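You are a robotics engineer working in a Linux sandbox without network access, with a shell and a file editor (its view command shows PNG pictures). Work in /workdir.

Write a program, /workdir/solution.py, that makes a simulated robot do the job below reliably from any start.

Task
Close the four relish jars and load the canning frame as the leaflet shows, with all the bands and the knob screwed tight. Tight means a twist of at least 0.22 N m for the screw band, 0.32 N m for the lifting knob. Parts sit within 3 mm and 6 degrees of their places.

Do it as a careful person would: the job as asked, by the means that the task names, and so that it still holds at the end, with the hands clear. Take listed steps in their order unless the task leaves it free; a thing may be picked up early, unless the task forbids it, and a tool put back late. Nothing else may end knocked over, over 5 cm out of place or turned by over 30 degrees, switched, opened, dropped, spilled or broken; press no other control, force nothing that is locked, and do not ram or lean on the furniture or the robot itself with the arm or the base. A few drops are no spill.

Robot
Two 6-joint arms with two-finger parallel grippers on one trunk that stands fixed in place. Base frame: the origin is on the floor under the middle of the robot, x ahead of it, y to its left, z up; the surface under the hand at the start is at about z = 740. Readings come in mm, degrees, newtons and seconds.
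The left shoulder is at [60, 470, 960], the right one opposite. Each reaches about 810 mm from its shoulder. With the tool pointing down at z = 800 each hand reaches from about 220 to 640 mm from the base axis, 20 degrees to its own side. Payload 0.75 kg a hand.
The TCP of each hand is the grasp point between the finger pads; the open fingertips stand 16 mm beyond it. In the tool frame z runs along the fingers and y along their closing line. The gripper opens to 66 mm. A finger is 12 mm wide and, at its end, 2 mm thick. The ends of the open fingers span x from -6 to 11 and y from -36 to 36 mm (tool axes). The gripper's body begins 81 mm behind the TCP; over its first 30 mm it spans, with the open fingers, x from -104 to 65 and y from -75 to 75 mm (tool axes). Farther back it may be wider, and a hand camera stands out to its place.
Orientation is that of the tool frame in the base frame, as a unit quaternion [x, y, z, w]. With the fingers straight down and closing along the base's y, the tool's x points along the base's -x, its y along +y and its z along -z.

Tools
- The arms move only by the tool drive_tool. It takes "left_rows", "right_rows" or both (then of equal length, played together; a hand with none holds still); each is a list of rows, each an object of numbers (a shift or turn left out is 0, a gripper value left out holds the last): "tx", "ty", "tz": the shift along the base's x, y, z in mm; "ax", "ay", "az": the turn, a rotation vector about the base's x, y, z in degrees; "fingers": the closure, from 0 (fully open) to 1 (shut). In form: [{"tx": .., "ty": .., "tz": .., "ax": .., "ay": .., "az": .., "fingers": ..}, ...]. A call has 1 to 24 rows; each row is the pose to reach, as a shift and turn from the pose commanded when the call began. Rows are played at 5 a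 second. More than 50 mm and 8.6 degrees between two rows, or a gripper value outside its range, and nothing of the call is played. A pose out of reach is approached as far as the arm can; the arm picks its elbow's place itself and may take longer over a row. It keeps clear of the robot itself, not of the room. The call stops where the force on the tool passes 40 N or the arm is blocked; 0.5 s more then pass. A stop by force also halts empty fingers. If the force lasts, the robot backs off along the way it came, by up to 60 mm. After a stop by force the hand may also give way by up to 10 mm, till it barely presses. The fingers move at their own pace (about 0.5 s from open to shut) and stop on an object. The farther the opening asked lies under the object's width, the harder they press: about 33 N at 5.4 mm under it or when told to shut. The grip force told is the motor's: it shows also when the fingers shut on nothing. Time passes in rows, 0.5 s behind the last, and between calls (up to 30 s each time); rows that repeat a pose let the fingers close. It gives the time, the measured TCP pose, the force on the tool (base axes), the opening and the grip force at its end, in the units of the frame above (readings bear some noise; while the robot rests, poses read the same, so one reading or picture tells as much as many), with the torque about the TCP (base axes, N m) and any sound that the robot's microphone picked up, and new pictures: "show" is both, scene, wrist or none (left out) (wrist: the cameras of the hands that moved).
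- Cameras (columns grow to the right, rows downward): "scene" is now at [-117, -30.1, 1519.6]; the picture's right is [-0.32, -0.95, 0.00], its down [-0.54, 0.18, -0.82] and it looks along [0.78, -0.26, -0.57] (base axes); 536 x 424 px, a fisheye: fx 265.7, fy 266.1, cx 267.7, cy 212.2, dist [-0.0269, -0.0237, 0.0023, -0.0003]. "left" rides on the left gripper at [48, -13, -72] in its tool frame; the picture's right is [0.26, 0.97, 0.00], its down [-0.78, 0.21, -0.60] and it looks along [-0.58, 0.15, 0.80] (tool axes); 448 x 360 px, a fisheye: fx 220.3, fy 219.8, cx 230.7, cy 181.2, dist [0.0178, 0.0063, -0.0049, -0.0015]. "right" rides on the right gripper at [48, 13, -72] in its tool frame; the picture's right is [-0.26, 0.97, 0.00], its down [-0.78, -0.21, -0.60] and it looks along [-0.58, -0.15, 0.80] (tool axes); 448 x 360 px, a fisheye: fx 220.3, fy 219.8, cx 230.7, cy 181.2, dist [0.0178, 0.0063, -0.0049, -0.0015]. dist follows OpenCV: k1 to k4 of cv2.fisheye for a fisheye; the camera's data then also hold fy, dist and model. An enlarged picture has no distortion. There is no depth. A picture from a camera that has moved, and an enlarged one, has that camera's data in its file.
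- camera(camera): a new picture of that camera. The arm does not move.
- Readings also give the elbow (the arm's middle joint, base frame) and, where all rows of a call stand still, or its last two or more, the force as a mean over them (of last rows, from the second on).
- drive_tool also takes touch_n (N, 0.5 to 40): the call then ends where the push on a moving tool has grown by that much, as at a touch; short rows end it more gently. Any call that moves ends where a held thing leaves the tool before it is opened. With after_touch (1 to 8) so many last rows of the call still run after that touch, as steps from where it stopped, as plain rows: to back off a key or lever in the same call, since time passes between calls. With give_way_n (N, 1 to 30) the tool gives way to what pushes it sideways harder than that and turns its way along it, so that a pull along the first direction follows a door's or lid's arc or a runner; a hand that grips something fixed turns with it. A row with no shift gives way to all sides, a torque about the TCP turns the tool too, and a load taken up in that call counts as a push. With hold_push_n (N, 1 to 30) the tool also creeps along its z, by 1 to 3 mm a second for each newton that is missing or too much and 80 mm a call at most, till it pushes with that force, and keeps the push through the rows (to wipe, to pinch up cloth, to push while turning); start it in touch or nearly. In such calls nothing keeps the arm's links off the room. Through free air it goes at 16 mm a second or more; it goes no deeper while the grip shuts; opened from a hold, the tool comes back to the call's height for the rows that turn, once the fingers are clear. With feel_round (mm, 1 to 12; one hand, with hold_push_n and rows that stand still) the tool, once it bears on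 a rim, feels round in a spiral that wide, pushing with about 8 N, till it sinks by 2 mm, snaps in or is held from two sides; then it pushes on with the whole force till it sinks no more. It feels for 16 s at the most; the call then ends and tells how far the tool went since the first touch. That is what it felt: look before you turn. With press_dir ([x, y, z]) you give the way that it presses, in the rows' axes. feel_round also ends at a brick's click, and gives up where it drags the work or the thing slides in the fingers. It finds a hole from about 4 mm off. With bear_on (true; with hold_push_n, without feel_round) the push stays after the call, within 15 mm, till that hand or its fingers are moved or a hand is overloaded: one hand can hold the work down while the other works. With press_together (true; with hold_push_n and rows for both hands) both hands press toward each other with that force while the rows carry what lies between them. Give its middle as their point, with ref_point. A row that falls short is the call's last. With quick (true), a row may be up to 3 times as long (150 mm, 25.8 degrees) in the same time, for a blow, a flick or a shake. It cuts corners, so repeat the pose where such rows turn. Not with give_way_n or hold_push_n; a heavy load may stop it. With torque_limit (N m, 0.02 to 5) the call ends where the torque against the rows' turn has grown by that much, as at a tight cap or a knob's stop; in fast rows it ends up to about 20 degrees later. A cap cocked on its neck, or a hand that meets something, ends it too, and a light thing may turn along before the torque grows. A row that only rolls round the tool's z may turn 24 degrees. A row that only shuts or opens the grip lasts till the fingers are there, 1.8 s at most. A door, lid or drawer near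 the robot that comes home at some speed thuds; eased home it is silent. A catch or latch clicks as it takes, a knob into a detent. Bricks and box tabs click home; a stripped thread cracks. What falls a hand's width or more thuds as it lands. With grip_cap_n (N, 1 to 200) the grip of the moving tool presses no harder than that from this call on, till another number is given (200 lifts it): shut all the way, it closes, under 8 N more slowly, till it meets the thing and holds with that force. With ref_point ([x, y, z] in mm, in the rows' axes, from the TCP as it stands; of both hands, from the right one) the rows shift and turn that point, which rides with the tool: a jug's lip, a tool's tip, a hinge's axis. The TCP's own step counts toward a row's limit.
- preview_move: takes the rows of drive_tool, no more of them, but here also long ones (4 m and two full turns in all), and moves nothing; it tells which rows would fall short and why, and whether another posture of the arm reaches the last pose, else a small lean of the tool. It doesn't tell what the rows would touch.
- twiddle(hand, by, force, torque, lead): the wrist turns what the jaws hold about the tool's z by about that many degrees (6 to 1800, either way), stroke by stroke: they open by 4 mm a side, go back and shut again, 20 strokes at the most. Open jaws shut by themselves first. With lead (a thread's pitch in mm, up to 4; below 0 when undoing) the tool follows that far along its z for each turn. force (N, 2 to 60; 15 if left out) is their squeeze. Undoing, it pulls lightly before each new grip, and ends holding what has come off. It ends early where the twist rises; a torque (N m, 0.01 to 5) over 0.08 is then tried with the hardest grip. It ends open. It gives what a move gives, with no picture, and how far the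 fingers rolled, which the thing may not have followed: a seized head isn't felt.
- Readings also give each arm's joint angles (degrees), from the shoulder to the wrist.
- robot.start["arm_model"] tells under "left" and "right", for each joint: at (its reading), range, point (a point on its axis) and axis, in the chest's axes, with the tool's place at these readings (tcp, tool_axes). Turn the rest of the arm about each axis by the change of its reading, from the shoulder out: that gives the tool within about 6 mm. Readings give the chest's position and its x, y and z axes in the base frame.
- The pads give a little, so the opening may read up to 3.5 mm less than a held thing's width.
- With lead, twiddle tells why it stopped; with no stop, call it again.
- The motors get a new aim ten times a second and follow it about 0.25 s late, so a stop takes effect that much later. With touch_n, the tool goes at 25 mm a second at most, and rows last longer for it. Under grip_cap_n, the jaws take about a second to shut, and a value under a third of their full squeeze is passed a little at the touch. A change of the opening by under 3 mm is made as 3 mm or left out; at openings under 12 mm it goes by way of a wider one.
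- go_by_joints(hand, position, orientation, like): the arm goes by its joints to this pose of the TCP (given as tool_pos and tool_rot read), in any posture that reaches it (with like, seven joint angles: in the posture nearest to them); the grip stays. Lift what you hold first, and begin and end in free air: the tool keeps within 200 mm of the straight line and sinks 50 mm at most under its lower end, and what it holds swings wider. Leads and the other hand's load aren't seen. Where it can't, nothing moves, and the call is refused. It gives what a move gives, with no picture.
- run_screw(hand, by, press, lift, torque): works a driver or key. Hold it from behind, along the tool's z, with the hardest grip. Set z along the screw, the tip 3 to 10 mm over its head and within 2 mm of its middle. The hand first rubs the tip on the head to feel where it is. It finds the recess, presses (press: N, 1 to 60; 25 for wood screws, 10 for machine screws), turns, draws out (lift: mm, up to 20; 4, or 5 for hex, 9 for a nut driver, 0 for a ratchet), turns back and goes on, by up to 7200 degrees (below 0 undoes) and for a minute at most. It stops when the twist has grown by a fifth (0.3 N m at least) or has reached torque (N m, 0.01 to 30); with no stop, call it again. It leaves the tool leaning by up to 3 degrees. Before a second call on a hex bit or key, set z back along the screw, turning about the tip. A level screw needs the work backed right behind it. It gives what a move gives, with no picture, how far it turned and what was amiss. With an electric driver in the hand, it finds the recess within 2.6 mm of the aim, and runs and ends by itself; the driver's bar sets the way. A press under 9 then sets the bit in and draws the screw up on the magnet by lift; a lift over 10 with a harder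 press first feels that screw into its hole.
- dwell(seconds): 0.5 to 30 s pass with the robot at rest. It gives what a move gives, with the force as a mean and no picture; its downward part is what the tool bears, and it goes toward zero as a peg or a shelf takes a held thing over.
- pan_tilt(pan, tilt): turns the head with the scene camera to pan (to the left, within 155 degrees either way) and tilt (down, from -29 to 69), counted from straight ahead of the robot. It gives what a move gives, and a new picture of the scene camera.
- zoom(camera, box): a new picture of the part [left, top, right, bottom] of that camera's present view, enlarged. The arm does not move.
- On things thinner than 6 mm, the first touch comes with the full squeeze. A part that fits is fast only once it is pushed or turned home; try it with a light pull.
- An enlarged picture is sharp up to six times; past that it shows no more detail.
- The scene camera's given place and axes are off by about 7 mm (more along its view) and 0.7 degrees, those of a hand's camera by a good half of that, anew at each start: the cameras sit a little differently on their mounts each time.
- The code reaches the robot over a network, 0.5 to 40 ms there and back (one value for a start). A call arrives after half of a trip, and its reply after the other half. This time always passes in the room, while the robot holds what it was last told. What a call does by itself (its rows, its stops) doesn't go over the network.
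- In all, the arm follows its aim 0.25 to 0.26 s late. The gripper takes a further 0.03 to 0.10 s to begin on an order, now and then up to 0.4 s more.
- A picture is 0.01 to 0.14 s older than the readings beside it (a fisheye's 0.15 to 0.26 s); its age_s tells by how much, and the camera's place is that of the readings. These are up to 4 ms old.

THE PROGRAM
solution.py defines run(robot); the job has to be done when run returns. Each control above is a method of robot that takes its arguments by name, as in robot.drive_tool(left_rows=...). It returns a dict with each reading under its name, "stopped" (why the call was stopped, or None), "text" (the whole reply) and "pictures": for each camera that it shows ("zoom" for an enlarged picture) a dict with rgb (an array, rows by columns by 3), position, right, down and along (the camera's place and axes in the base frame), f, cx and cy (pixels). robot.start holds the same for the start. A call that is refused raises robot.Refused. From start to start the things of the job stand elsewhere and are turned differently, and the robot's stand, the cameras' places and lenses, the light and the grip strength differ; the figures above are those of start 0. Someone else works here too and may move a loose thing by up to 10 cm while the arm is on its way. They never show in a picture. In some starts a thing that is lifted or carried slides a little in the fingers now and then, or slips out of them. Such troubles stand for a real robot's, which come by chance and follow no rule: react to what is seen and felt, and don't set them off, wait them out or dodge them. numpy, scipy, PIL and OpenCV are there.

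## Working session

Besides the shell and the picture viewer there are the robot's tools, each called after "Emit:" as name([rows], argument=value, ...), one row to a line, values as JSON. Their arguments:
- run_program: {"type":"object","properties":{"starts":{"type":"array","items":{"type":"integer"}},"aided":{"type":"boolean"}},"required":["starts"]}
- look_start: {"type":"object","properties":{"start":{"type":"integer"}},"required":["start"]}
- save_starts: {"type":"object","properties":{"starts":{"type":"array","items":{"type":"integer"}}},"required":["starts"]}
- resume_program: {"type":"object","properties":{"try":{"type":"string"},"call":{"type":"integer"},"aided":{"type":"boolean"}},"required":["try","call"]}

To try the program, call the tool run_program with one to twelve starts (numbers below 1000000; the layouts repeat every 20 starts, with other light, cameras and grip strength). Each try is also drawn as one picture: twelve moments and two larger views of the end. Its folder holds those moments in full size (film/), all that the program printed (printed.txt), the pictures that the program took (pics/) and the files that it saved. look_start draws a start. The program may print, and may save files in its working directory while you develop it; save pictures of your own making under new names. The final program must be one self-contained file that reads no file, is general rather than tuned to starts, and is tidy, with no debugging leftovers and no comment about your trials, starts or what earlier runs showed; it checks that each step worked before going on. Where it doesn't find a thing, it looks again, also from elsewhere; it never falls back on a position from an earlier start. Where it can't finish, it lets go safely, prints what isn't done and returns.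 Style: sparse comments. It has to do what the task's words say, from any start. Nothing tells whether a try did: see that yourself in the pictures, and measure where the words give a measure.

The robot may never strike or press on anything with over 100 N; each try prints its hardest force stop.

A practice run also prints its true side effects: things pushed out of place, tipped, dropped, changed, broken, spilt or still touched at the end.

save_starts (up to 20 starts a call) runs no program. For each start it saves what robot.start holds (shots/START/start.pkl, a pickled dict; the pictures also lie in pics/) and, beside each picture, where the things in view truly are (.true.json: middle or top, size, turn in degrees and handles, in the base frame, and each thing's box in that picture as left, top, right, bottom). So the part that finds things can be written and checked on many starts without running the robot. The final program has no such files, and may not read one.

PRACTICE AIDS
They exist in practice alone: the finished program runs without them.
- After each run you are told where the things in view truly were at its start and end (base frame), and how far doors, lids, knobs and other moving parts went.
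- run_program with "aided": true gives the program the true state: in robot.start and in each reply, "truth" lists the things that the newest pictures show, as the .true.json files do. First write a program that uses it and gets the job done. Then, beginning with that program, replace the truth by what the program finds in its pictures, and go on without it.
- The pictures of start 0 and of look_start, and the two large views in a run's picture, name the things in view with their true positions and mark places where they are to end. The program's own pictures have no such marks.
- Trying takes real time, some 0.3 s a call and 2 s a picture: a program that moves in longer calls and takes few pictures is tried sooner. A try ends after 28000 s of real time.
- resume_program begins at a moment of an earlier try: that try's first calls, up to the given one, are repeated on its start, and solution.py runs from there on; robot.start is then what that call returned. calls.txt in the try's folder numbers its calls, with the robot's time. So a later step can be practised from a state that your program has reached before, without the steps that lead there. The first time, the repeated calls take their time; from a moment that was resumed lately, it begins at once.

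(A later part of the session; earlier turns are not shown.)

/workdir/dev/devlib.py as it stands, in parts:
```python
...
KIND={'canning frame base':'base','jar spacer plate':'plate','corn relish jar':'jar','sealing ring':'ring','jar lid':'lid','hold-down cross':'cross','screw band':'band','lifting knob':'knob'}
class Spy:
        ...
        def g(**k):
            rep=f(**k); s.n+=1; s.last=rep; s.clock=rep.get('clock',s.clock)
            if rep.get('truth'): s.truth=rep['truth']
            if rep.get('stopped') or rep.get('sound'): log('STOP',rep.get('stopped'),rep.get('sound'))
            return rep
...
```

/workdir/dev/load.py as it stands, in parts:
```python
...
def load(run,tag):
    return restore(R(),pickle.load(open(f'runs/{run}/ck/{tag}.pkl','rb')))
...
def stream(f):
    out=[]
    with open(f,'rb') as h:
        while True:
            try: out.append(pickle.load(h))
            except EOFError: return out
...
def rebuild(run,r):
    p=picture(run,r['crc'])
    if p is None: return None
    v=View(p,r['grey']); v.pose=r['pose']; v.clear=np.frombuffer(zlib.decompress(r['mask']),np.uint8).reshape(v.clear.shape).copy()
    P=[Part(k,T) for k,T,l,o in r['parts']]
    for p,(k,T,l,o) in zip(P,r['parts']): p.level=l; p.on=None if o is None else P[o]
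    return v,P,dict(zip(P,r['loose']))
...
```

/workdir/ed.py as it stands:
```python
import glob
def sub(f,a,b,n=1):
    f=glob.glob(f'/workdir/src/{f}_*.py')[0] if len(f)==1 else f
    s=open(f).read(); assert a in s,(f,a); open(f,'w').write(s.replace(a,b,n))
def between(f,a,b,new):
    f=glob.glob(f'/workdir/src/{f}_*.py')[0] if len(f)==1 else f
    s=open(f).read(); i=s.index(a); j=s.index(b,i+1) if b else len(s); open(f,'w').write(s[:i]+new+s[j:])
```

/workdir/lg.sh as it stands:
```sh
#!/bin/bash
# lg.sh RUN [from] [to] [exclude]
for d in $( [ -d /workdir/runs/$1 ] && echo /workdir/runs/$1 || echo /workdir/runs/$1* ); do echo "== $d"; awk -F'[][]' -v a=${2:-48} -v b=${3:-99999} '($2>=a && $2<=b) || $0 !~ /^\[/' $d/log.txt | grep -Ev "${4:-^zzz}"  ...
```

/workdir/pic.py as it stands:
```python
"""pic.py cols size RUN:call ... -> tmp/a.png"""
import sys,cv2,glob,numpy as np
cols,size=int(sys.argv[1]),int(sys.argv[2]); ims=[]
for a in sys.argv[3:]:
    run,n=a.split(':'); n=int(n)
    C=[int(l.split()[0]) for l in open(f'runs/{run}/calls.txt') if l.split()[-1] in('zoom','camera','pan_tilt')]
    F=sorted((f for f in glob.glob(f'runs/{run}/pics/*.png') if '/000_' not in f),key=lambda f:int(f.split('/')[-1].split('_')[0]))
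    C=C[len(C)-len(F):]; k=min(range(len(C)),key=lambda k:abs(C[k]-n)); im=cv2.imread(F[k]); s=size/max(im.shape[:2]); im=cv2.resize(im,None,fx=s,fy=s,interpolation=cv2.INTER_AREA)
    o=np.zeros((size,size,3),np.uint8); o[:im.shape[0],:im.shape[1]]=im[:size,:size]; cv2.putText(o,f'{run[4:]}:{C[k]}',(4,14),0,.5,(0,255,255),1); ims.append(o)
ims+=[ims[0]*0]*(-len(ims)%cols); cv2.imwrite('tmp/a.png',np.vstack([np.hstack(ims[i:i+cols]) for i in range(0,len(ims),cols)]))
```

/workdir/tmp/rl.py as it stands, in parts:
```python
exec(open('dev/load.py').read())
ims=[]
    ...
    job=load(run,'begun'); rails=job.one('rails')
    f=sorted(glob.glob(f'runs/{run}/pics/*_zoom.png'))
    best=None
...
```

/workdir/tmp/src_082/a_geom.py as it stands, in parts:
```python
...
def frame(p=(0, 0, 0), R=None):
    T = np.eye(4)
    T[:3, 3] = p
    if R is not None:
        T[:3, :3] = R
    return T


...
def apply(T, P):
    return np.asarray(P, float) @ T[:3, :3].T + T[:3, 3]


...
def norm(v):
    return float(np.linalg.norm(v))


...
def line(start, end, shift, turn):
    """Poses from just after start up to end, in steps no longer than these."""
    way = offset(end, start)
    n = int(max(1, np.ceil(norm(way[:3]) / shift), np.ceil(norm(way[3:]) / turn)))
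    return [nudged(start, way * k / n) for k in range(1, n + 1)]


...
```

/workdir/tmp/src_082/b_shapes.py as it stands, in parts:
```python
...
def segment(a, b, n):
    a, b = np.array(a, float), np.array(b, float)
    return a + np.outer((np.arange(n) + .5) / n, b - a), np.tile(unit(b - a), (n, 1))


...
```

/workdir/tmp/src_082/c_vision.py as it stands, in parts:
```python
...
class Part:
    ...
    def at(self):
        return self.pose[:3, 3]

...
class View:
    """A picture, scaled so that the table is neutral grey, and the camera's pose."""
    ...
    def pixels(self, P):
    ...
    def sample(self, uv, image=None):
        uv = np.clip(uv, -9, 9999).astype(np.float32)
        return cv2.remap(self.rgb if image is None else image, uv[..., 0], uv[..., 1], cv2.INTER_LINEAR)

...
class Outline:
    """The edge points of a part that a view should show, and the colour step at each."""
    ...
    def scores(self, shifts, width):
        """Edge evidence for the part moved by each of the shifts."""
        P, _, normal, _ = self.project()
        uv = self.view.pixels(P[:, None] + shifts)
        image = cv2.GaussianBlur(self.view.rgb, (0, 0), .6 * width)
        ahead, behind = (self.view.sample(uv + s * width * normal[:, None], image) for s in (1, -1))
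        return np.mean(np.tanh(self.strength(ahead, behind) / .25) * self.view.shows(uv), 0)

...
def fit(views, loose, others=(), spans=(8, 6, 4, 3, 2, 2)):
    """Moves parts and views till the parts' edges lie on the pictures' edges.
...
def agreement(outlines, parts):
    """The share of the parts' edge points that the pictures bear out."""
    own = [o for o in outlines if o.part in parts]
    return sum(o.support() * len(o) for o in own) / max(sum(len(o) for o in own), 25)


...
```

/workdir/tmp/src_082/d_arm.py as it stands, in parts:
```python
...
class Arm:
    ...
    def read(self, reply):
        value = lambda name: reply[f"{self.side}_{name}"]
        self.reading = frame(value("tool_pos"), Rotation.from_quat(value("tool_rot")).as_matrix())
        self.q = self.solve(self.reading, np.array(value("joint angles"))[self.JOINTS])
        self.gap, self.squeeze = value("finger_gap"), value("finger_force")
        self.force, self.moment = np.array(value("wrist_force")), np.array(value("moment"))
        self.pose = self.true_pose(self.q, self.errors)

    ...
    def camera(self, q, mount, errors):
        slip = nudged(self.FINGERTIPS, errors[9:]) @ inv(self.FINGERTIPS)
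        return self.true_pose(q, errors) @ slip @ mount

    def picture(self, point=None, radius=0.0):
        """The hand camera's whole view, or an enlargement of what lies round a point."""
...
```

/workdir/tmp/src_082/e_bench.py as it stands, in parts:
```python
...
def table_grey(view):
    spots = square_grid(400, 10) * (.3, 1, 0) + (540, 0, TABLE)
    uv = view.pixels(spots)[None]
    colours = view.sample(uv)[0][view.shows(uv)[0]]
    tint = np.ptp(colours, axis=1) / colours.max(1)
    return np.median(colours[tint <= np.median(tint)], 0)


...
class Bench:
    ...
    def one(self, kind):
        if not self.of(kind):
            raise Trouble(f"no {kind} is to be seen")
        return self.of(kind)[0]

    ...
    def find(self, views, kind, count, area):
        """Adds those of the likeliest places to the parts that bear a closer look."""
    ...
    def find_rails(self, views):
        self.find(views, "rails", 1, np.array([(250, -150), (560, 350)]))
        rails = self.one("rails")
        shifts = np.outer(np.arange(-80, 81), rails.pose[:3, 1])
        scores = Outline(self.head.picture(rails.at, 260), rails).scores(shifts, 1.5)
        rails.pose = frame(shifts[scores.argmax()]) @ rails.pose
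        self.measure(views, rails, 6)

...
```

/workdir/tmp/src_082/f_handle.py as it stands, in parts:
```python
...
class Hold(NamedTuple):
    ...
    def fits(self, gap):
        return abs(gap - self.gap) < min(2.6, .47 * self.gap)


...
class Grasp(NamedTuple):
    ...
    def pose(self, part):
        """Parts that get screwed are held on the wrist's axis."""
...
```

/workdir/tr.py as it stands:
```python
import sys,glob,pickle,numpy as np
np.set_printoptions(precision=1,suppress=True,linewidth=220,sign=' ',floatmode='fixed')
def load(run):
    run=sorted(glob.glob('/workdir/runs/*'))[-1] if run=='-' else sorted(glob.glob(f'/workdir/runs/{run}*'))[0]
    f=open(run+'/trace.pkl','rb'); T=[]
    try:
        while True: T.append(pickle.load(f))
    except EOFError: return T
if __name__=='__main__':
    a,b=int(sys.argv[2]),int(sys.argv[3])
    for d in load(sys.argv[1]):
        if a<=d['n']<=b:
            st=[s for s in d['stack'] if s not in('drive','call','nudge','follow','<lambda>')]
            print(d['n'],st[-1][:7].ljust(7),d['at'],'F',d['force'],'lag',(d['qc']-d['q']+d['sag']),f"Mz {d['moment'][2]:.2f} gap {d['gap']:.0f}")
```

View /workdir/tmp/a.png

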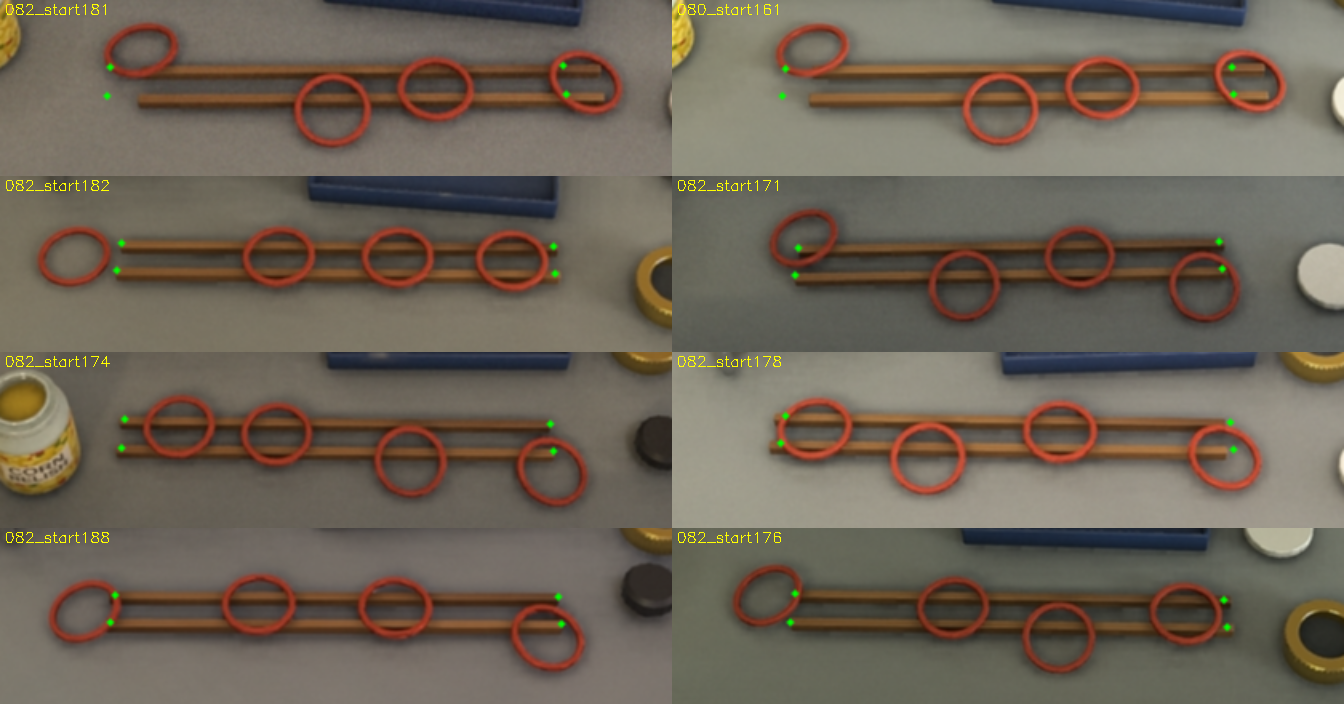

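```bash
cd /workdir && export OMP_NUM_THREADS=1 && sed -n 1,59p src/c_vision.py | grep -n "def \|rgb" ; cat > tmp/rl2.py <<'EOF'
exec(open('dev/load.py').read())
def pic(g):
    d=json.load(open(g[:-4]+'.json')); d['rgb']=np.array(Image.open(g).convert('RGB')); return d
out={}
for run in sys.argv[1:]:
    job=load(run,'begun'); final=job.one('rails').at; f=sorted(glob.glob(f'runs/{run}/pics/*_zoom.png'))
    grey=table_grey(View(pic(sorted(glob.glob(f'runs/{run}/pics/*_scene.png'))[1])))
    V=[View(pic(g),grey) for g in f[:5]]
    for v in V: v.owner=job.head; v.q=None
    job.parts=[]; job.find(V[:4],'rails',1,np.array([(250,-150),(560,350)])); rails=job.one('rails'); first=rails.at.copy()
    shifts=np.outer(np.arange(-80,81),rails.pose[:3,1])
    s=Outline(V[4],rails).scores(shifts,1.5); a=first[1]+shifts[s.argmax()][1]
    ys=np.arange(-224,225); line=lambda x,z:V[4].sample(V[4].pixels(apply(rails.pose,np.c_[0*ys+x,ys,0*ys+z]))[None])[0]
    C=np.array([line(x,8) for x in(-11,11)]); hue=C/C.mean(2,keepdims=True); wood=np.median(hue[:,124:-124],(0,1))
    like=np.exp(-np.sum((hue-wood)**2,2)/(.25*np.sum((wood-1)**2))).mean(0)
    b=first[1]+shifts[np.convolve(like,np.ones(289),'valid').argmax()][1]
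    # truth in the head's uncorrected frame
    hv=V[4]; P0=hv.pose; uv=None
    hv.pose=job.head.camera(None,P0,job.head.errors); y50=np.array([final[0],round(final[1]/50)*50,748.]); uv=hv.pixels(y50); hv.pose=P0
    cand=y50+np.outer(np.arange(-40,40,.5),(0,1,0)); ty=cand[np.abs(hv.pixels(cand)[:,0]-uv[0]).argmin()][1]
    print(run,f"first {first[1]-ty:5.0f} edge {a-ty:5.0f} colour {b-ty:5.0f} final {final[1]-y50[1]:5.0f}  wood {np.round(wood,2).tolist()}",flush=True)
EOF
python tmp/rl2.py $(cd runs; ls -d 082_start* 080_start* 076_start121 074_start61 076_start138 074_start58) 2>&1 | tail -30
```

```text
5:    def __init__(self, kind, pose, shape=None):
11:    def at(self):
15:    def middle(self):
19:    def aslant(self):
24:    def bearers(self):
32:    def __init__(self, picture, grey=None):
33:        self.rgb = cv2.GaussianBlur(picture["rgb"].astype(np.float32), (0, 0), .7)
35:            self.rgb /= np.float32(grey)
36:        self.size = np.array(self.rgb.shape[1::-1])
41:        blank = np.pad(picture["rgb"].max(2) <= 6, 1, constant_values=True).astype(np.uint8)
46:    def eye(self):
49:    def pixels(self, P):
59:    def box(self, point, radius):
074_start58 first     1 edge     1 colour     4 final    -4  wood [1.3799999952316284, 0.9800000190734863, 0.6399999856948853]
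074_start61 first   -14 edge    -3 colour    -5 final    -5  wood [1.3899999856948853, 0.9700000286102295, 0.6299999952316284]
076_start121 first   -11 edge     1 colour    -1 final    -2  wood [1.3600000143051147, 0.9700000286102295, 0.6600000262260437]
076_start138 first    -0 edge     1 colour     2 final    -1  wood [1.3899999856948853, 0.9700000286102295, 0.6399999856948853]
080_start160 first     1 edge    -0 colour    -0 final     1  wood [1.3899999856948853, 0.9800000190734863, 0.6299999952316284]
080_start161 first   -14 edge    21 colour    -5 final    18  wood [1.3700000047683716, 0.9700000286102295, 0.6499999761581421]
080_start162 first    11 edge    -4 colour    -3 final    -2  wood [1.350000023841858, 0.9700000286102295, 0.6700000166893005]
080_start163 first    40 edge     4 colour    -0 final     0  wood [1.340000033378601, 0.9800000190734863, 0.6800000071525574]
080_start164 first    -2 edge    -1 colour    -1 final     1  wood [1.3799999952316284, 0.9800000190734863, 0.6399999856948853]
080_start165 first    -1 edge     1 colour     1 final     4  wood [1.3899999856948853, 0.9700000286102295, 0.6299999952316284]
080_start167 first    14 edge    -6 colour    -3 final    -6  wood [1.3700000047683716, 0.9800000190734863, 0.6499999761581421]
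080_start168 first     1 edge     2 colour    -3 final    -0  wood [1.340000033378601, 0.9700000286102295, 0.6800000071525574]
080_start169 first    -3 edge    -3 colour    -2 final    -4  wood [1.3899999856948853, 0.9700000286102295, 0.6399999856948853]
080_start172 first     6 edge     4 colour     4 final     5  wood [1.3600000143051147, 0.9900000095367432, 0.6399999856948853]
080_start177 first    -1 edge    -0 colour    -0 final     1  wood [1.3899999856948853, 0.9700000286102295, 0.6299999952316284]
080_start179 first    -1 edge     0 colour    -1 final    -2  wood [1.3799999952316284, 0.9700000286102295, 0.6399999856948853]
082_start166 first    -5 edge    -7 colour    -3 final    -5  wood [1.409999966621399, 0.9700000286102295, 0.6100000143051147]
082_start170 first     0 edge     0 colour     2 final     1  wood [1.3899999856948853, 0.9700000286102295, 0.6299999952316284]
082_start171 first    -7 edge    -7 colour    -3 final    -3  wood [1.3700000047683716, 0.9700000286102295, 0.6600000262260437]
082_start173 first    -2 edge    -5 colour    -2 final    -2  wood [1.3600000143051147, 0.9800000190734863, 0.6600000262260437]
082_start174 first    -3 edge    -3 colour    -3 final    -5  wood [1.3700000047683716, 0.9700000286102295, 0.6600000262260437]
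082_start175 first     1 edge     1 colour     2 final     3  wood [1.3899999856948853, 0.9700000286102295, 0.6299999952316284]
082_start176 first    41 edge    -5 colour    -6 final    -3  wood [1.409999966621399, 0.9700000286102295, 0.6100000143051147]
082_start178 first    -1 edge     0 colour     0 final    -6  wood [1.3799999952316284, 0.9700000286102295, 0.6399999856948853]
082_start181 first   -14 edge    22 colour    -4 final    21  wood [1.3300000429153442, 0.9700000286102295, 0.6899999976158142]
082_start182 first     9 edge    -2 colour    -2 final    -1  wood [1.3799999952316284, 0.9700000286102295, 0.6399999856948853]
082_start188 first     2 edge     3 colour    -3 final     1  wood [1.3899999856948853, 0.9800000190734863, 0.6299999952316284]
082_start197 first     7 edge     7 colour     2 final     4  wood [1.399999976158142, 0.9700000286102295, 0.6200000047683716]
```

```bash
cd /workdir && export OMP_NUM_THREADS=1 && cat > tmp/e2.py <<'EOF'
from ed import *
sub('e','''        shifts = np.outer(np.arange(-80, 81), rails.pose[:3, 1])
        scores = Outline(self.head.picture(rails.at, 260), rails).scores(shifts, 1.5)
        rails.pose = frame(shifts[scores.argmax()]) @ rails.pose
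''','''        view, lines = self.head.picture(rails.at, 260), [segment((x, -224, 8), (x, 224, 8), 448)[0] for x in (-11, 11)]
        colours = view.sample(np.array([view.pixels(apply(rails.pose, P)) for P in lines])) + .01
        hues = colours / colours.mean(2, keepdims=True)
        wood = np.median(hues[:, 124:-124], (0, 1))
        wooden = np.exp(-4 * np.sum((hues - wood) ** 2, 2) / np.sum((wood - 1) ** 2)).mean(0)
        rails.pose = rails.pose @ frame((0, np.convolve(wooden, np.ones(288), "valid").argmax() - 80, 0))
''')
EOF
PYTHONPATH=. python tmp/e2.py; ./lg.sh 082_start171 412 520 'JUDGE|^ |peck|home|stock' | cut -c1-150;  ./lg.sh 082_start174 305 440 'JUDGE|^ |peck|home|stock' | cut -c1-150 | grep -v "m jar\|grip"; python tr.py 082_start171 422 425;python tr.py 082_start171 467 470; python tr.py 082_start174 316 319
```

```text
== /workdir/runs/082_start171
[415] m ring 0.97 [0.5 -0.7 2.9 0. ] err [2.2 -2.3 1. ] tilt 17/17
[417] m ring 1.00 [0.2 -0.1 1.1 -0. ] err [2.4 -2.4 2.1] tilt 17/17
[423] at grasp ring G(90,15,0,-0.2234033218998883) [0.8 0.5 0.1] [-1.3 -2.8 0.3]
[425] TROUBLE the fingers missed the ring ['place_ring', 'fetch', 'take', 'close_on']
[439] HUNT ring [307.4 76.6 750.1] 1.0 [305.6 72.4 744.6] tilt 17 err [-1. -0.6 -2.5] tilt 17/17
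[439] fetch ring [305.6 72.4 744.6] left False G(-75,0,0,163.76527298373796)
[441] m ring 1.00 [-0. -0.4 -0.2 -0.1] err [0.1 0.1 -2.6] tilt 17/17
[443] m ring 0.98 [0.6 -0.1 0.8 0. ] err [0.7 0. -1.8] tilt 17/17
[449] at grasp ring G(-75,0,0,163.76527298373796) [-0.9 1.4 -1.9] [-1.2 2.6 1.1]
[451] STOP stopped in row 4 (left hand): the held thing left the tool; the commanded pose is now the md one None
[451] TEXT stopped in row 4 (left hand): the held thing left the tool; the commanded pose is now the md one
[451] TROUBLE stopped in row 4 (left hand): the held thing left the tool; the commanded pose is now the md one ['place_ring', 'fetch', 'take', 'move',
[459] fetch ring [304. 72.3 744.1] left False G(-90,0,0,148.11961013906685)
[462] m ring 0.98 [0.3 -0.1 -0.2 -0. ] err [0.9 -0.5 -2.2] tilt 16/16
[464] m ring 0.98 [0.4 0.2 0.7 0. ] err [1.2 -0.3 -1.4] tilt 16/16
[468] at grasp ring G(-90,0,0,148.11961013906685) [-0.3 0.8 -0.1] [-1.2 2. 1.5]
[470] TROUBLE the fingers missed the ring ['place_ring', 'fetch', 'take', 'close_on']
[484] HUNT ring [305.2 74.7 746.6] 1.0 [302.7 74.3 744.1] tilt 16 err [-0.9 -0.7 -2. ] tilt 16/15
[484] fetch ring [302.7 74.3 744.1] left False G(-105,0,0,-173.01361052114572)
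[486] m ring 0.97 [0.4 0.1 -0.3 -0. ] err [0.7 -0.6 -2.3] tilt 15/15
[488] m ring 0.97 [0.2 -0. 0.7 -0. ] err [0.9 -0.6 -1.5] tilt 16/15
[493] at grasp ring G(-105,0,0,-173.01361052114572) [-0.7 0.5 0.3] [-0.9 2.1 1. ]
[495] TROUBLE the fingers missed the ring ['place_ring', 'fetch', 'take', 'close_on']
[509] HUNT ring [303.9 74.4 746.5] 1.0 [301.9 76.2 743.6] tilt 15 err [-0.6 -0.8 -2.4] tilt 15/15
[509] fetch ring [301.9 76.2 743.6] left False G(120,10,180,-168.54876376556922)
[511] m ring 0.99 [0.3 0. 0.1 -0. ] err [1. -0.8 -2.3] tilt 10/15
[513] m ring 0.99 [0.1 0.2 0.8 0. ] err [1. -0.6 -1.5] tilt 12/15
[518] at grasp ring G(120,10,180,-168.54876376556922) [0.2 0.3 -1.6] [-0.9 2.6 1.6]
== /workdir/runs/082_start174
[307] m base 0.74 [-1.2 1.3 0.4 2. ] err [4.5 0.7 0.4] yaw 0.1
[307] fetch ring [333.6 102.2 747.4] left True G(-90,0,0,-179.99404629119027)
[309] m ring 0.99 [0.3 0. 0.9 0. ] err [5. -0.9 0.3] tilt 1/0
[311] m ring 0.99 [0.1 -0.2 -0.1 0. ] err [5.1 -1.1 0.2] tilt 1/0
[317] at grasp ring G(-90,0,0,-179.99404629119027) [-1. 0.7 -2.1] [-1.4 2.7 1.7]
[319] TROUBLE the fingers missed the ring ['place_ring', 'fetch', 'take', 'close_on']
[333] HUNT ring [335.1 100.9 750.2] 1.0 [339.3 101.9 748.7] tilt 0 err [4.3 -0.1 0.7]
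[333] fetch ring [339.3 101.9 748.7] left True G(-90,0,0,6.115379263541557)
[335] m ring 0.99 [-0.5 -0.6 -0.1 0. ] err [5. -0.7 0.6] tilt 1/0
[337] m ring 0.97 [-0. -0.3 -0.5 -0. ] err [5. -0.9 0.1] tilt 1/0
[343] at grasp ring G(-90,0,0,6.115379263541557) [-0.3 0. 0.1] [-2.7 1.5 0.7]
[360] ring down [-0.3 -0.1 -0.4] [-0.1 0.3 2.8]
[365] m ring 0.93 [0.4 0.1 0.8 2.4] err [6.2 -0.4 0.8] tilt 1/0
[365] m ring 0.93 [0.4 0.1 0.8 2.4] err [6.2 -0.4 0.8] tilt 1/0
[365] sits ring [0.3 0.4 0.1] [1.2 0.5]
[365] CHECKPOINT ring1 clock 471.9 real 847
[365] fetch ring [328.5 36.4 746.6] left True G(0,0,0,89.99639295680691)
[367] m ring 0.96 [0.3 0.2 1.6 -0. ] err [3.8 -0.4 0.2] tilt 1/0
[369] m ring 0.97 [0.3 -0.2 0.4 -0. ] err [4.1 -0.5 0.6] tilt 2/0
[378] at grasp ring G(0,0,0,89.99639295680691) [0.8 -1. -0.4] [-1.8 1.7 0.8]
[399] ring down [0.2 -0. -0.4] [-0.1 -0.5 3.2]
[404] m ring 0.83 [-0.6 0.5 0.4 0. ] err [5.7 -0. 0.4] tilt 1/0
[404] m ring 0.83 [0.4 0.5 0.5 0.6] err [5.7 -0. 0.5] tilt 1/0
[404] sits ring [-0.3 0.3 0.1] [1. 0.2]
[404] CHECKPOINT ring2 clock 512.8 real 902
[404] fetch ring [309.6 -52.8 745.1] left False G(-90,10,0,-0.0909538672103018)
[406] m ring 0.98 [-0.5 0.1 1.4 -0. ] err [3.7 -0.5 -0.6] tilt 17/17
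[408] m ring 1.00 [-0.3 -0.2 0.5 0. ] err [3.4 -0.8 -0.1] tilt 17/17
[413] at grasp ring G(-90,10,0,-0.0909538672103018) [0.2 -1.7 0.1] [-3.3 5.5 1.7]
[415] TROUBLE the fingers missed the ring ['place_ring', 'fetch', 'take', 'close_on']
[429] HUNT ring [309.4 -51.8 748.9] 1.0 [307.3 -51.7 746. ] tilt 16 err [2.7 0.3 -0.1] tilt 16/16
[429] fetch ring [307.3 -51.7 746. ] left False G(60,0,0,143.80744425363486)
[432] m ring 0.97 [-0.2 0.4 0.3 0. ] err [2.6 0.7 0.2] tilt 15/16
[434] m ring 0.97 [0.2 0. -0.2 0. ] err [2.8 0.7 0. ] tilt 16/16
[440] at grasp ring G(60,0,0,143.80744425363486) [-0. -0.9 -0.9] [-1.1 1.4 1.1]
422 lower   [ 329.1   84.9  758.2] F [-1.7 -2.4  1.2] lag [ 0.1  1.1  0.0  0.0 -0.4  0.0] Mz -0.02 gap 22
423 lower   [ 328.9   84.9  757.0] F [-1.3 -2.8  0.3] lag [ 0.1  1.2 -0.0  0.0  0.2  0.0] Mz 0.01 gap 22
424 set_fin [ 328.6   84.3  756.8] F [ 0.1 -0.6  1.4] lag [ 0.0  0.3 -0.1 -0.0 -0.0  0.1] Mz 0.01 gap 0
425 set_fin [ 328.6   84.4  757.0] F [ 0.0  0.0  0.0] lag [ 0.0  0.3 -0.1 -0.0 -0.1  0.1] Mz 0.03 gap 22
467 lower   [ 284.4   74.0  744.7] F [-0.7  1.9  1.0] lag [ 0.2  1.2 -0.1 -0.1 -0.4  0.3] Mz -0.01 gap 22
468 lower   [ 284.2   72.4  740.9] F [-1.2  2.0  1.5] lag [ 0.2  1.0  0.0 -0.1 -0.5  0.2] Mz -0.01 gap 22
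469 set_fin [ 284.6   71.4  742.1] F [-0.7 -0.1  0.0] lag [ 0.1  0.2  0.1 -0.0 -0.2  0.2] Mz -0.01 gap 0
470 set_fin [ 285.3   70.4  742.2] F [ 0.6 -1.4  0.8] lag [ 0.1  0.2  0.2  0.1 -0.1  0.1] Mz 0.01 gap 22
316 lower   [ 312.9   97.8  750.2] F [-0.4  1.1  1.6] lag [ 0.0  1.0  0.2 -0.2 -0.4  0.4] Mz -0.02 gap 22
317 lower   [ 312.5   98.7  746.3] F [-1.4  2.7  1.7] lag [-0.2  0.7  0.3 -0.0 -0.7 -0.0] Mz -0.01 gap 22
318 set_fin [ 318.5   98.8  746.6] F [ 2.9  2.0  0.0] lag [ 0.4 -0.2  0.5  0.3  0.2  0.2] Mz -0.09 gap 6
319 set_fin [ 315.3   97.7  746.8] F [-0.5  0.8 -0.6] lag [ 0.0 -0.3  0.6  0.3 -0.2  0.0] Mz -0.03 gap 22
```

```bash
cd /workdir && for x in "082_start176 92 130" "082_start178 95 186" "082_start181 90 125" "082_start173 70 100" "082_start173 150 330"; do ./lg.sh $x 'JUDGE|^ |stock|at grasp|dragged' | cut -c1-140 | uniq -w 16; done | head -150
```

```text
== /workdir/runs/082_start176
[98] grip plate 0.71 [0.2 -0.6 1.5 0. ] err [-1.3 -0.9 1.3] yaw -0.1 [19. -0.4 44.7]
[101] grip plate 0.66 [0.3 0.2 0. -0.1] err [-1.7 -0.6 0.5] yaw -0.3 [18.8 -0.1 44.8]
[102] m base 0.50 [-4.9 0. 0.2 -0.7] err [-61. 1.5 0.2] yaw 0.0 | held 0.67 [-0.1 0. 0. ] err [-1.7 -0.6 0.6] yaw -0.2
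[102] m base 0.07 [-4.7 -3.8 0.1 -2.3] err [-63.8 -0.3 0.1] yaw 14.4 | held 0.67 [-0.1 0. 0. ] err [-1.7 -0.6 0.6] yaw -0.2
[102] m base 0.53 [2.6 -6.9 -0. 15.2] err [-59.6 1.7 -0. ] yaw -0.1 | held 0.66 [-0.1 0. 0. ] err [-1.7 -0.6 0.6] yaw -0.2
[104] m base 0.50 [0.1 -0. -0. -0. ] err [-59.6 1.7 -0. ] yaw -0.1 | held 0.69 [-0.3 -0.2 0. ] err [-2.2 -0.7 0.4] yaw -0.2
[114] peck plate [0. 0.] [-0.5 -0.6 74.4] [1. -2.4 1.2]
[122] home plate [1.2 0.1 -2.5] [0.4 1.6 6. ]
[127] m plate 0.23 [-0.4 1. 1.4 -0.8] err [-6.4 1.1 4.4] tilt 2/2 yaw 32.1
[127] sits plate [2.8 2.1 -2.5] [-1.7 0.7]
[127] plate yaw 15.55
[127] TROUBLE the plate does not sit as it should ['check_plate', 'detach']
== /workdir/runs/082_start178
[96] grip plate 0.76 [0.8 -0.7 1.8 0.2] err [-6.1 7. 2.7] tilt 1/0 yaw 0.7 [-17.2 1.1 41. ]
[99] grip plate 0.76 [0.1 0.1 -0.2 -0.1] err [-4.8 5.1 0.7] yaw 1.1 [-17.2 1. 41.2]
[100] m base 0.91 [-0.4 -0.1 0.3 0.3] err [-6.4 7.3 0.3] yaw 0.6 | held 0.74 [-0.2 -0. -0. ] err [-5. 5.1 0.7] yaw 1.2
[102] m base 0.89 [0.7 -0.3 -0.1 -0.1] err [-5.8 7. -0.1] yaw 0.5 | held 0.78 [-0.1 -0.1 -0.1] err [-4.7 5.2 0.8] yaw 0.8
[114] peck plate [0. 0.] [-0.5 0.4 72.8] [-2.5 2.6 0.9]
[123] home plate [1.4 -1.3 0.5] [-3.7 6.4 4.8]
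[130] m plate 0.21 [-0.2 1.7 -6.7 -0.8] err [-4.1 6.4 -6.7] tilt 1/0 yaw -41.3
[130] m plate 1.00 [-0.8 1.3 2.3 12.9] err [-4.4 6.1 2.3] yaw 0.3
[130] m plate 0.99 [-0.8 1.3 2.3 -1.1] err [-4.4 6.1 2.3] yaw 0.3
[130] m plate 1.00 [-0.8 1.3 2.3 -15.1] err [-4.4 6.1 2.3] yaw 0.3
[130] m plate 0.20 [-0.7 0.3 2.3 -0.7] err [-4.3 5.9 2.3] tilt 1/0 yaw 21.8
[130] sits plate [-0.3 1.5 2. ] [0.2 -0.2]
[130] plate yaw -6.85
[130] TROUBLE the plate does not sit as it should ['check_plate', 'detach']
[138] fetch plate [548.9 -8.7 751.3] left True G(-30,35,180,-33.962849740925975)
[142] m plate 0.98 [1.2 -0.4 -4.8 0.4] err [-4.1 6.3 0.5] tilt 1/0 yaw 0.3
[144] m plate 0.85 [0.3 0.1 -0.1 0. ] err [-3.9 6.4 0.4] yaw 0.4
[154] grip plate 0.80 [-0.4 -1.2 0.3 0.1] err [-4.6 6.4 1.8] tilt 1/1 yaw 0.7 [-15.8 1.2 41.8]
[156] grip plate 0.73 [0. 0.4 -0.1 0.1] err [-4.8 5.9 1.3] tilt 1/1 yaw 0.4 [-16. 0.9 41.8]
[157] m base 0.97 [-0.5 1. 0.2 -0.4] err [-6.7 7.1 0.2] yaw -0.2 | held 0.74 [-0.1 0. -0.1] err [-4.9 5.9 1.1] tilt 1/1 yaw 0.4
[159] m base 0.84 [0.4 0.1 -0.2 -0.1] err [-6.3 7.2 -0.2] yaw -0.3 | held 0.78 [0.4 -0.1 0. ] err [-4.9 6.4 0.9] yaw 1.1
[168] peck plate [0. 0.] [-0.3 -0.1 74. ] [2.3 -2.8 0.6]
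[176] home plate [1.6 -1. 0.7] [-6.6 9.1 5.9]
[183] m plate 0.22 [-0.2 2.7 -5.6 -2.1] err [-5.6 8.3 -5.6] tilt 1/0 yaw -44.0
[183] sits plate [-1.1 2.1 1.7] [0.4 -0.6]
[183] plate yaw -6.23
[183] TROUBLE the plate does not sit as it should ['check_plate', 'detach']
== /workdir/runs/082_start181
[95] grip plate 0.71 [-0.4 -0.7 2.1 -0.1] err [6.8 6. 1.7] tilt 1/0 yaw 0.7 [-22.7 0.8 37.2]
[98] grip plate 0.71 [0.3 0.2 0.2 0.3] err [6.4 3.8 0.9] tilt 1/1 yaw 0.5 [-22.4 0.5 37.2]
[99] m base 0.92 [0.2 -0.1 0.8 0.6] err [6.5 5.3 0.8] yaw 0.7 | held 0.69 [-0. -0.1 -0. ] err [6.3 4.7 0.9] tilt 1/1 yaw 0.5
[101] m base 0.98 [-0.2 -0.4 0.3 0.4] err [6.3 4.9 0.3] yaw 1.0 | held 0.68 [-0.3 0.5 -0.5] err [6.2 4.9 0.1] tilt 1/0 yaw 0.5
[109] peck plate [0. 0.] [0.6 0.6 75.2] [-0.9 1.4 -0.9]
[118] home plate [0.7 -1.2 0.4] [-0.5 -1.1 7. ]
[123] m plate 0.22 [1. -1.9 -5.9 1.7] err [6.8 3.8 -5.9] tilt 2/0 yaw -38.6
[123] m plate 1.00 [0.6 -0.1 1.4 13.3] err [6.1 4.6 1.4] yaw 1.0
[123] m plate 0.27 [-4.2 -0.2 5.6 -7.5] err [3.5 5.1 5.5] tilt 5/0 yaw 8.1
[123] m plate 1.00 [-0.4 0.1 1.2 -0.7] err [6.1 4.7 1.2] yaw 1.0
[123] sits plate [1. -1.6 1.2] [0.5 -0.3]
[123] plate yaw -6.53
[123] TROUBLE the plate does not sit as it should ['check_plate', 'detach']
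== /workdir/runs/082_start173
[74] m base 0.75 [-1.7 2. 3.2 -4.3] err [1.7 -4.5 3.2] yaw -0.1
[74] fetch plate [557.1 235.1 740. ] left True G(-30,15,0,-40.89471058686563)
[79] m plate 0.21 [-0.8 -1. 0.7 -0.6] 
[79] TROUBLE the plate is not where it was ['place_plate', 'fetch', 'take', 'close_on', '<lambda>', 'look']
[93] HUNT plate [557.1 235.1 765. ] 0.98 [494.7 197.2 741.6] tilt 0 err [0.8 0.2 1.6] yaw -0.2
[93] fetch plate [494.7 197.2 740. ] left True G(-30,15,0,-32.80650677874277)
[95] m plate 0.94 [-0. 0. -0.7 0.1] err [1.8 1.3 -0.7] yaw -0.1
[97] m plate 0.80 [0.6 0. 0.1 0.1] err [2.4 1.3 0.1] yaw 0.0
== /workdir/runs/082_start173
[155] peck plate [1.7 1.1] [2.3 0.8 85. ] [0.5 -0.7 5.8]
[161] peck plate [0. 2.2] [-0.6 2.8 84.8] [-0.3 -0.7 5.3]
[170] peck plate [1.1 2.2] [0.4 2.4 82.5] [-0.1 -1.5 6. ]
[177] peck plate [0.6 -2.7] [0.8 -1.9 82.3] [-0.3 0. 7. ]
[186] peck plate [-0.5 -3.3] [-0.5 -4. 82.1] [-1.7 0.9 6.9]
[195] peck plate [-3.3 0.6] [-3.6 1.4 80.4] [-0.7 1.8 7.1]
[205] peck plate [-3.3 -1.1] [-3.2 -1.5 80.1] [-1.7 2.1 7.9]
[216] peck plate [2.2 2.8] [1.9 3.4 80.9] [-0.9 0.4 7.6]
[227] peck plate [3.9 -0.5] [3.9 -0.5 82.1] [0. -1.5 6. ]
[236] peck plate [-2.2 -3.3] [-2.6 -3.3 80.5] [-1.7 0. 8.4]
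[244] peck plate [2.2 -3.3] [2.4 -3.2 82.1] [-1.3 -0.9 7.5]
[254] peck plate [-2.7 3.3] [-3.3 3. 78. ] [-2.5 0.4 6.8]
[262] peck plate [3.9 2.2] [4. 2.6 80.5] [-0.8 1. 8.2]
[271] peck plate [-1.6 4.4] [-1.7 4.8 76.8] [0.1 -0.5 6.9]
[279] peck plate [4.4 -2.2] [4.5 -2.4 81.2] [-1.7 -0.6 7.5]
[280] TROUBLE the plate does not go in ['place_plate', 'insert']
[289] set down plate [0.9 -0.2 -0.8] [-6.3 1.9 11.4]
[298] fetch plate [564. 256.7 740. ] left True G(-15,15,0,-26.472409704398483)
[301] m plate 0.91 [0.5 0.3 0.1 0.2] err [2.6 1.2 0.1] yaw 0.7
[303] m plate 0.79 [-0.3 0.2 0.6 -0. ] err [2.3 1.4 0.6] yaw 0.7
[311] grip plate 0.70 [0.5 0.2 1.7 0.2] err [1.3 1.7 1.6] yaw 0.7 [9.6 0.1 45.5]
[314] grip plate 0.77 [0.1 -0.1 -2. -3.5] err [3. 1.4 0.1] tilt 1/1 yaw -0.4 [10. 0.1 47.5]
[315] m base 0.97 [1.9 -0.3 0.9 -0.3] err [0.3 2.1 0.9] yaw -0.4 | held 0.75 [-0.1 0.1 -0.2] err [3. 1.5 0.9] tilt 1/1 yaw -0.4
[317] m base 0.95 [0.1 1.3 1.6 0. ] err [0.5 3.3 1.6] yaw -0.3 | held 0.80 [0.1 0. 0. ] err [2.5 1.8 0.5] tilt 1/1 yaw -0.0
[329] peck plate [0. 0.] [-0.1 -0.9 75. ] [1.4 -2.1 0.1]
```

```bash
cd /workdir && export OMP_NUM_THREADS=1 && ./lg.sh 082_start173 97 150 'JUDGE|^ |stock|dragged' | cut -c1-150 | uniq -w 16; ./lg.sh 082_start176 60 98 'JUDGE|^ |stock' | cut -c1-150 | uniq -w 16 | tail -12; python pic.py 4 330 082_start176:102 082_start176:104 082_start176:127 082_start173:$(grep "m.* base" runs/082_start173/log.txt | awk -F'[][]' '$2<150{x=$2}END{print x}')
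```

```text
== /workdir/runs/082_start173
[97] m plate 0.80 [0.6 0. 0.1 0.1] err [2.4 1.3 0.1] yaw 0.0
[102] at grasp plate G(-30,15,0,-32.80650677874277) [-0.9 0.4 -0.8] [-1.8 0.2 1.3]
[105] grip plate 0.74 [0.3 -0. 1.2 -0. ] err [2.6 1. 1.5] yaw 0.0 [11.3 0. 47.1]
[107] grip plate 0.74 [0.5 -0.2 -0.5 0.2] err [2.9 1.7 0.8] tilt 1/1 yaw 0.2 [11. 0.2 47.7]
[108] m base 0.94 [-9.4 1. 1.1 -0.3] err [-11.6 2.6 1.1] yaw -0.3 | held 0.71 [0.1 -0.1 -0.1] err [3. 1.5 -0.3] tilt 1/1 yaw 0.1
[110] m base 0.98 [0. 0.2 0.2 0.1] err [-11.5 2.9 0.2] yaw -0.3 | held 0.78 [-0.2 0.1 -0. ] err [3.3 0.8 0.1] tilt 1/1 yaw 0.6
[116] peck plate [0. 0.] [2.4 -1.6 85.3] [2.6 -3. 12.5]
[125] peck plate [0. 0.] [0.2 0.1 85.2] [1.1 -1.9 7.4]
[132] peck plate [-1.1 -1.1] [-0.8 -1.3 85.1] [1.5 -1. 10. ]
[140] peck plate [-1.6 0.6] [-1.7 -0.3 85. ] [-0.4 -1.1 9.9]
[145] peck plate [-1.1 1.7] [-1.6 1.4 85. ] [-0.7 -2.7 9.1]
[61] drag [516.1 -4.8 740. ] [-20. 0. 0.] left G(-45,25,0,-43.5103543543183) [array([-20., 0., 0.])]
[66] m base 0.97 [-0.3 -0.2 0.9 0. ] err [-1.4 -0.6 0.9] yaw -0.5
[68] m base 0.98 [-0.2 0.1 1.1 0. ] err [-1.7 -0.4 1.1] yaw -0.5
[76] at grasp base G(-45,25,0,-43.5103543543183) [0.4 -0. 0.1] [1.4 -0.5 1.3]
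[78] dragged [5.8 3.7 0.1] [9.4 -5.7 -1.2]
[79] dragged [1.9 1.8 -0.2] [5.7 -1.9 1.6]
[83] m base 0.98 [-0.2 -0.4 1.4 0.1] err [-2.3 -1.3 1.4] yaw -0.3
[83] fetch plate [562.4 181.6 740. ] left True G(-30,25,0,-29.594875872187544)
[85] m plate 0.85 [-0.3 -0.1 -0.1 0.1] err [-1.1 -1.2 -0.1] yaw -0.3
[87] m plate 0.79 [0.2 0.2 1.1 0. ] err [-0.9 -1. 1.1] yaw -0.2
[95] at grasp plate G(-30,25,0,-29.594875872187544) [0.4 -0.5 -0.1] [-1.5 0.6 1. ]
[98] grip plate 0.71 [0.2 -0.6 1.5 0. ] err [-1.3 -0.9 1.3] yaw -0.1 [19. -0.4 44.7]
```

View /workdir/tmp/a.png

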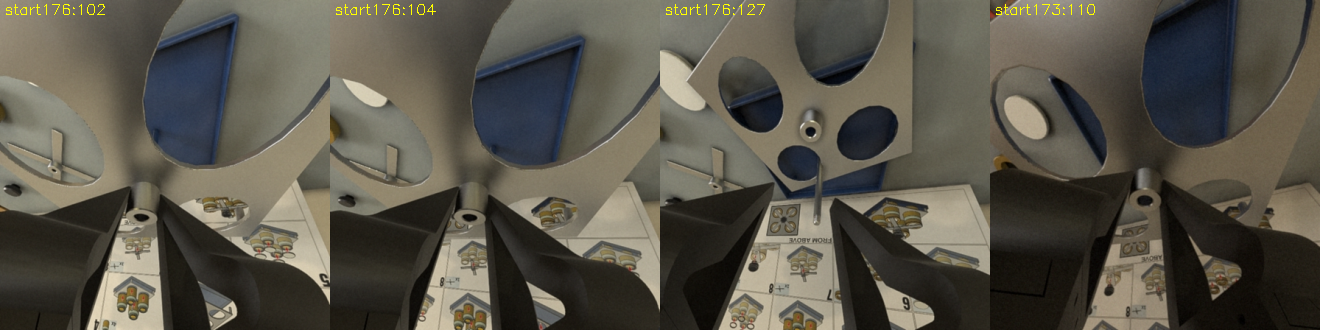

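```bash
cd /workdir && export OMP_NUM_THREADS=1 && cat > tmp/pl.py <<'EOF'
exec(open('dev/load.py').read())
for run in sys.argv[1:]:
    F=stream(f'runs/{run}/fits.pkl'); seen={}
    for r in F:
        if r['held'] is not None and r['parts'][r['held']][0]=='plate' and r['parts'][0][0]=='base': seen.setdefault(r['n'],r)
    o=''
    for n,r in list(seen.items())[:2]:
        x=rebuild(run,r)
        if not x: continue
        v,P,loose=x; O,cov=fit([v],loose,P,r['spans']); b=P[0]; h=P[r['held']]
        t=[t for t in r['truth'] if KIND[t['name']]=='base']; tp=[t for t in r['truth'] if KIND[t['name']]=='plate']
        e=(b.at-t[0]['centre']-(apply(h.pose,(0,0,25))-tp[0]['centre']))[:2] if t and tp else np.full(2,np.nan)
        own=[x for x in O if x.part is b]
        o+=f" | {n:4d} share {agreement(O,[b]):.2f} pts {sum(map(len,own)):3d} sd {np.sqrt(np.linalg.eigvalsh(cov[:2,:2]).max()):.2f} err {norm(e):4.1f}"
    print(run[-8:],o,flush=True)
EOF
python tmp/pl.py $(cd runs; ls -d 082_start* 080_start* 076_start* 074_start*) 2>&1 | sort -k9 -n | tail -50
```

```text
start138  |   97 share 0.95 pts  81 sd 0.22 err  1.5 |   99 share 0.97 pts  82 sd 0.27 err  1.2
start169  |   98 share 0.97 pts  78 sd 0.24 err  0.6 |  100 share 0.89 pts  73 sd 0.29 err  1.4
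start177  |  100 share 0.97 pts  73 sd 0.25 err  0.6 |  102 share 0.91 pts  73 sd 0.27 err  0.9
start123  |   97 share 0.91 pts  74 sd 0.27 err  0.3 |   99 share 0.92 pts  73 sd 0.28 err  0.7
start182  |   81 share 0.93 pts  75 sd 0.28 err  0.3 |   83 share 0.88 pts  77 sd 0.32 err  0.2
_start61  |  151 share 0.75 pts  60 sd 0.29 err  1.6 |  153 share 0.95 pts  50 sd 0.30 err  1.9
start168  |   99 share 0.91 pts  57 sd 0.29 err  0.9 |  101 share 0.90 pts  54 sd 0.35 err  0.4
start122  |   81 share 0.96 pts  75 sd 0.30 err  0.9 |   83 share 0.96 pts  71 sd 0.34 err  0.9
_start42  |   83 share 0.90 pts  73 sd 0.31 err  0.4 |   85 share 0.87 pts  68 sd 0.33 err  0.4
start197  |  110 share 0.97 pts  60 sd 0.31 err  0.7 |  112 share 0.94 pts  54 sd 0.32 err  0.4
start129  |   79 share 0.99 pts  71 sd 0.33 err  0.6 |   81 share 0.98 pts  60 sd 0.38 err  2.2
start174  |  100 share 0.83 pts  53 sd 0.35 err  0.7 |  102 share 0.92 pts  25 sd 0.38 err  1.1
start178  |  100 share 0.91 pts  65 sd 0.35 err  2.6 |  102 share 0.89 pts  63 sd 0.39 err  1.9
start172  |   96 share 0.96 pts  51 sd 0.36 err  0.9 |   98 share 0.94 pts  39 sd 0.28 err  0.2
start188  |   96 share 0.98 pts  44 sd 0.37 err  0.3 |   98 share 0.97 pts  39 sd 0.56 err  0.8
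start162  |  117 share 0.96 pts  61 sd 0.38 err  0.4 |  119 share 0.95 pts  57 sd 0.45 err  0.5
start128  |  105 share 1.00 pts  38 sd 0.42 err  0.6 |  107 share 0.97 pts  35 sd 0.49 err  0.3
start181  |   99 share 0.92 pts  49 sd 0.43 err  0.7 |  101 share 0.98 pts  41 sd 0.51 err  0.2
start124  |   93 share 0.94 pts  69 sd 0.44 err  1.9 |   95 share 0.96 pts  55 sd 0.38 err  0.8
start166  |   99 share 0.79 pts  78 sd 0.44 err  1.3 |  101 share 0.95 pts  42 sd 0.73 err  0.9
start135  |  100 share 0.93 pts  91 sd 0.45 err  0.4 |  102 share 0.98 pts  54 sd 0.78 err  0.2
_start43  |  100 share 0.90 pts  81 sd 0.46 err  1.1 |  102 share 0.97 pts  64 sd 0.41 err  0.7
start121  |   98 share 0.98 pts  46 sd 0.46 err  1.2 |  100 share 1.00 pts  42 sd 0.47 err  1.3
start137  |   98 share 0.98 pts  60 sd 0.46 err  1.2 |  100 share 1.00 pts  59 sd 0.38 err  1.7
start161  |   99 share 0.88 pts  45 sd 0.47 err  0.7 |  101 share 0.95 pts  39 sd 0.47 err  0.9
_start64  |   83 share 0.94 pts  72 sd 0.49 err  0.6 |   85 share 0.89 pts  53 sd 0.50 err  0.3
start171  |   86 share 0.90 pts  45 sd 0.49 err  1.9 |   88 share 0.95 pts  48 sd 0.28 err  0.8
_start58  |   96 share 0.85 pts  86 sd 0.50 err  0.9 |   98 share 0.87 pts  53 sd 0.45 err  0.7
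start120  |   94 share 0.89 pts  94 sd 0.50 err  1.4 |   96 share 0.88 pts  34 sd 0.77 err  0.8
start164  |   99 share 0.79 pts  77 sd 0.50 err  0.8 |  101 share 0.97 pts  34 sd 0.71 err  0.8
start160  |   95 share 0.83 pts  89 sd 0.52 err  1.8 |   97 share 0.97 pts  36 sd 0.73 err  0.3
start170  |   99 share 0.89 pts  72 sd 0.52 err  1.5 |  101 share 0.96 pts  51 sd 1.00 err  1.9
_start55  |   78 share 0.92 pts  82 sd 0.54 err  0.7 |   80 share 0.98 pts  53 sd 0.85 err  0.8
start175  |   98 share 0.97 pts  76 sd 0.54 err  0.4 |  100 share 0.96 pts  54 sd 0.89 err  0.6
_start63  |  103 share 0.89 pts  96 sd 0.55 err  1.3 |  105 share 0.93 pts  75 sd 0.46 err  1.0
_start49  |  135 share 0.92 pts  88 sd 0.57 err  1.0 |  137 share 0.89 pts  63 sd 0.51 err  0.8
_start56  |   99 share 0.95 pts  62 sd 0.57 err  0.4 |  101 share 0.96 pts  51 sd 1.00 err  1.2
start130  |   93 share 0.86 pts  62 sd 0.61 err  3.1 |   95 share 0.96 pts  52 sd 1.00 err  2.9
start167  |   99 share 1.00 pts  69 sd 0.61 err  1.3 |  101 share 0.99 pts  59 sd 1.00 err  1.7
_start57  |   99 share 0.86 pts  57 sd 0.62 err  1.6 |  101 share 0.84 pts  55 sd 0.58 err  2.5
start127  |   98 share 0.99 pts  74 sd 0.70 err  0.8 |  100 share 0.98 pts  60 sd 1.00 err  0.6
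start179  |   98 share 0.97 pts  68 sd 0.71 err  1.3 |  100 share 0.98 pts  58 sd 1.00 err  0.9
_start53  |  101 share 0.92 pts  53 sd 0.99 err  1.6 |  103 share 0.96 pts  46 sd 0.83 err  2.0
start173  |  108 share 0.94 pts  57 sd 1.54 err 14.6 |  110 share 0.98 pts  50 sd 1.00 err 15.0
start176  |  102 share 0.50 pts  55 sd 1.61 err 59.4 |  104 share 0.50 pts  60 sd 0.77 err 57.4
start163  |   96 share 0.35 pts  85 sd 1.89 err 28.2 |   98 share 0.81 pts  88 sd 0.28 err  0.3
_start44  |  106 share 1.00 pts  57 sd 5.00 err  1.7 |  108 share 1.00 pts  54 sd 1.00 err  1.1
start165  |   96 share 0.97 pts  70 sd 5.00 err  0.6 |   98 share 0.99 pts  60 sd 1.00 err  1.1
```

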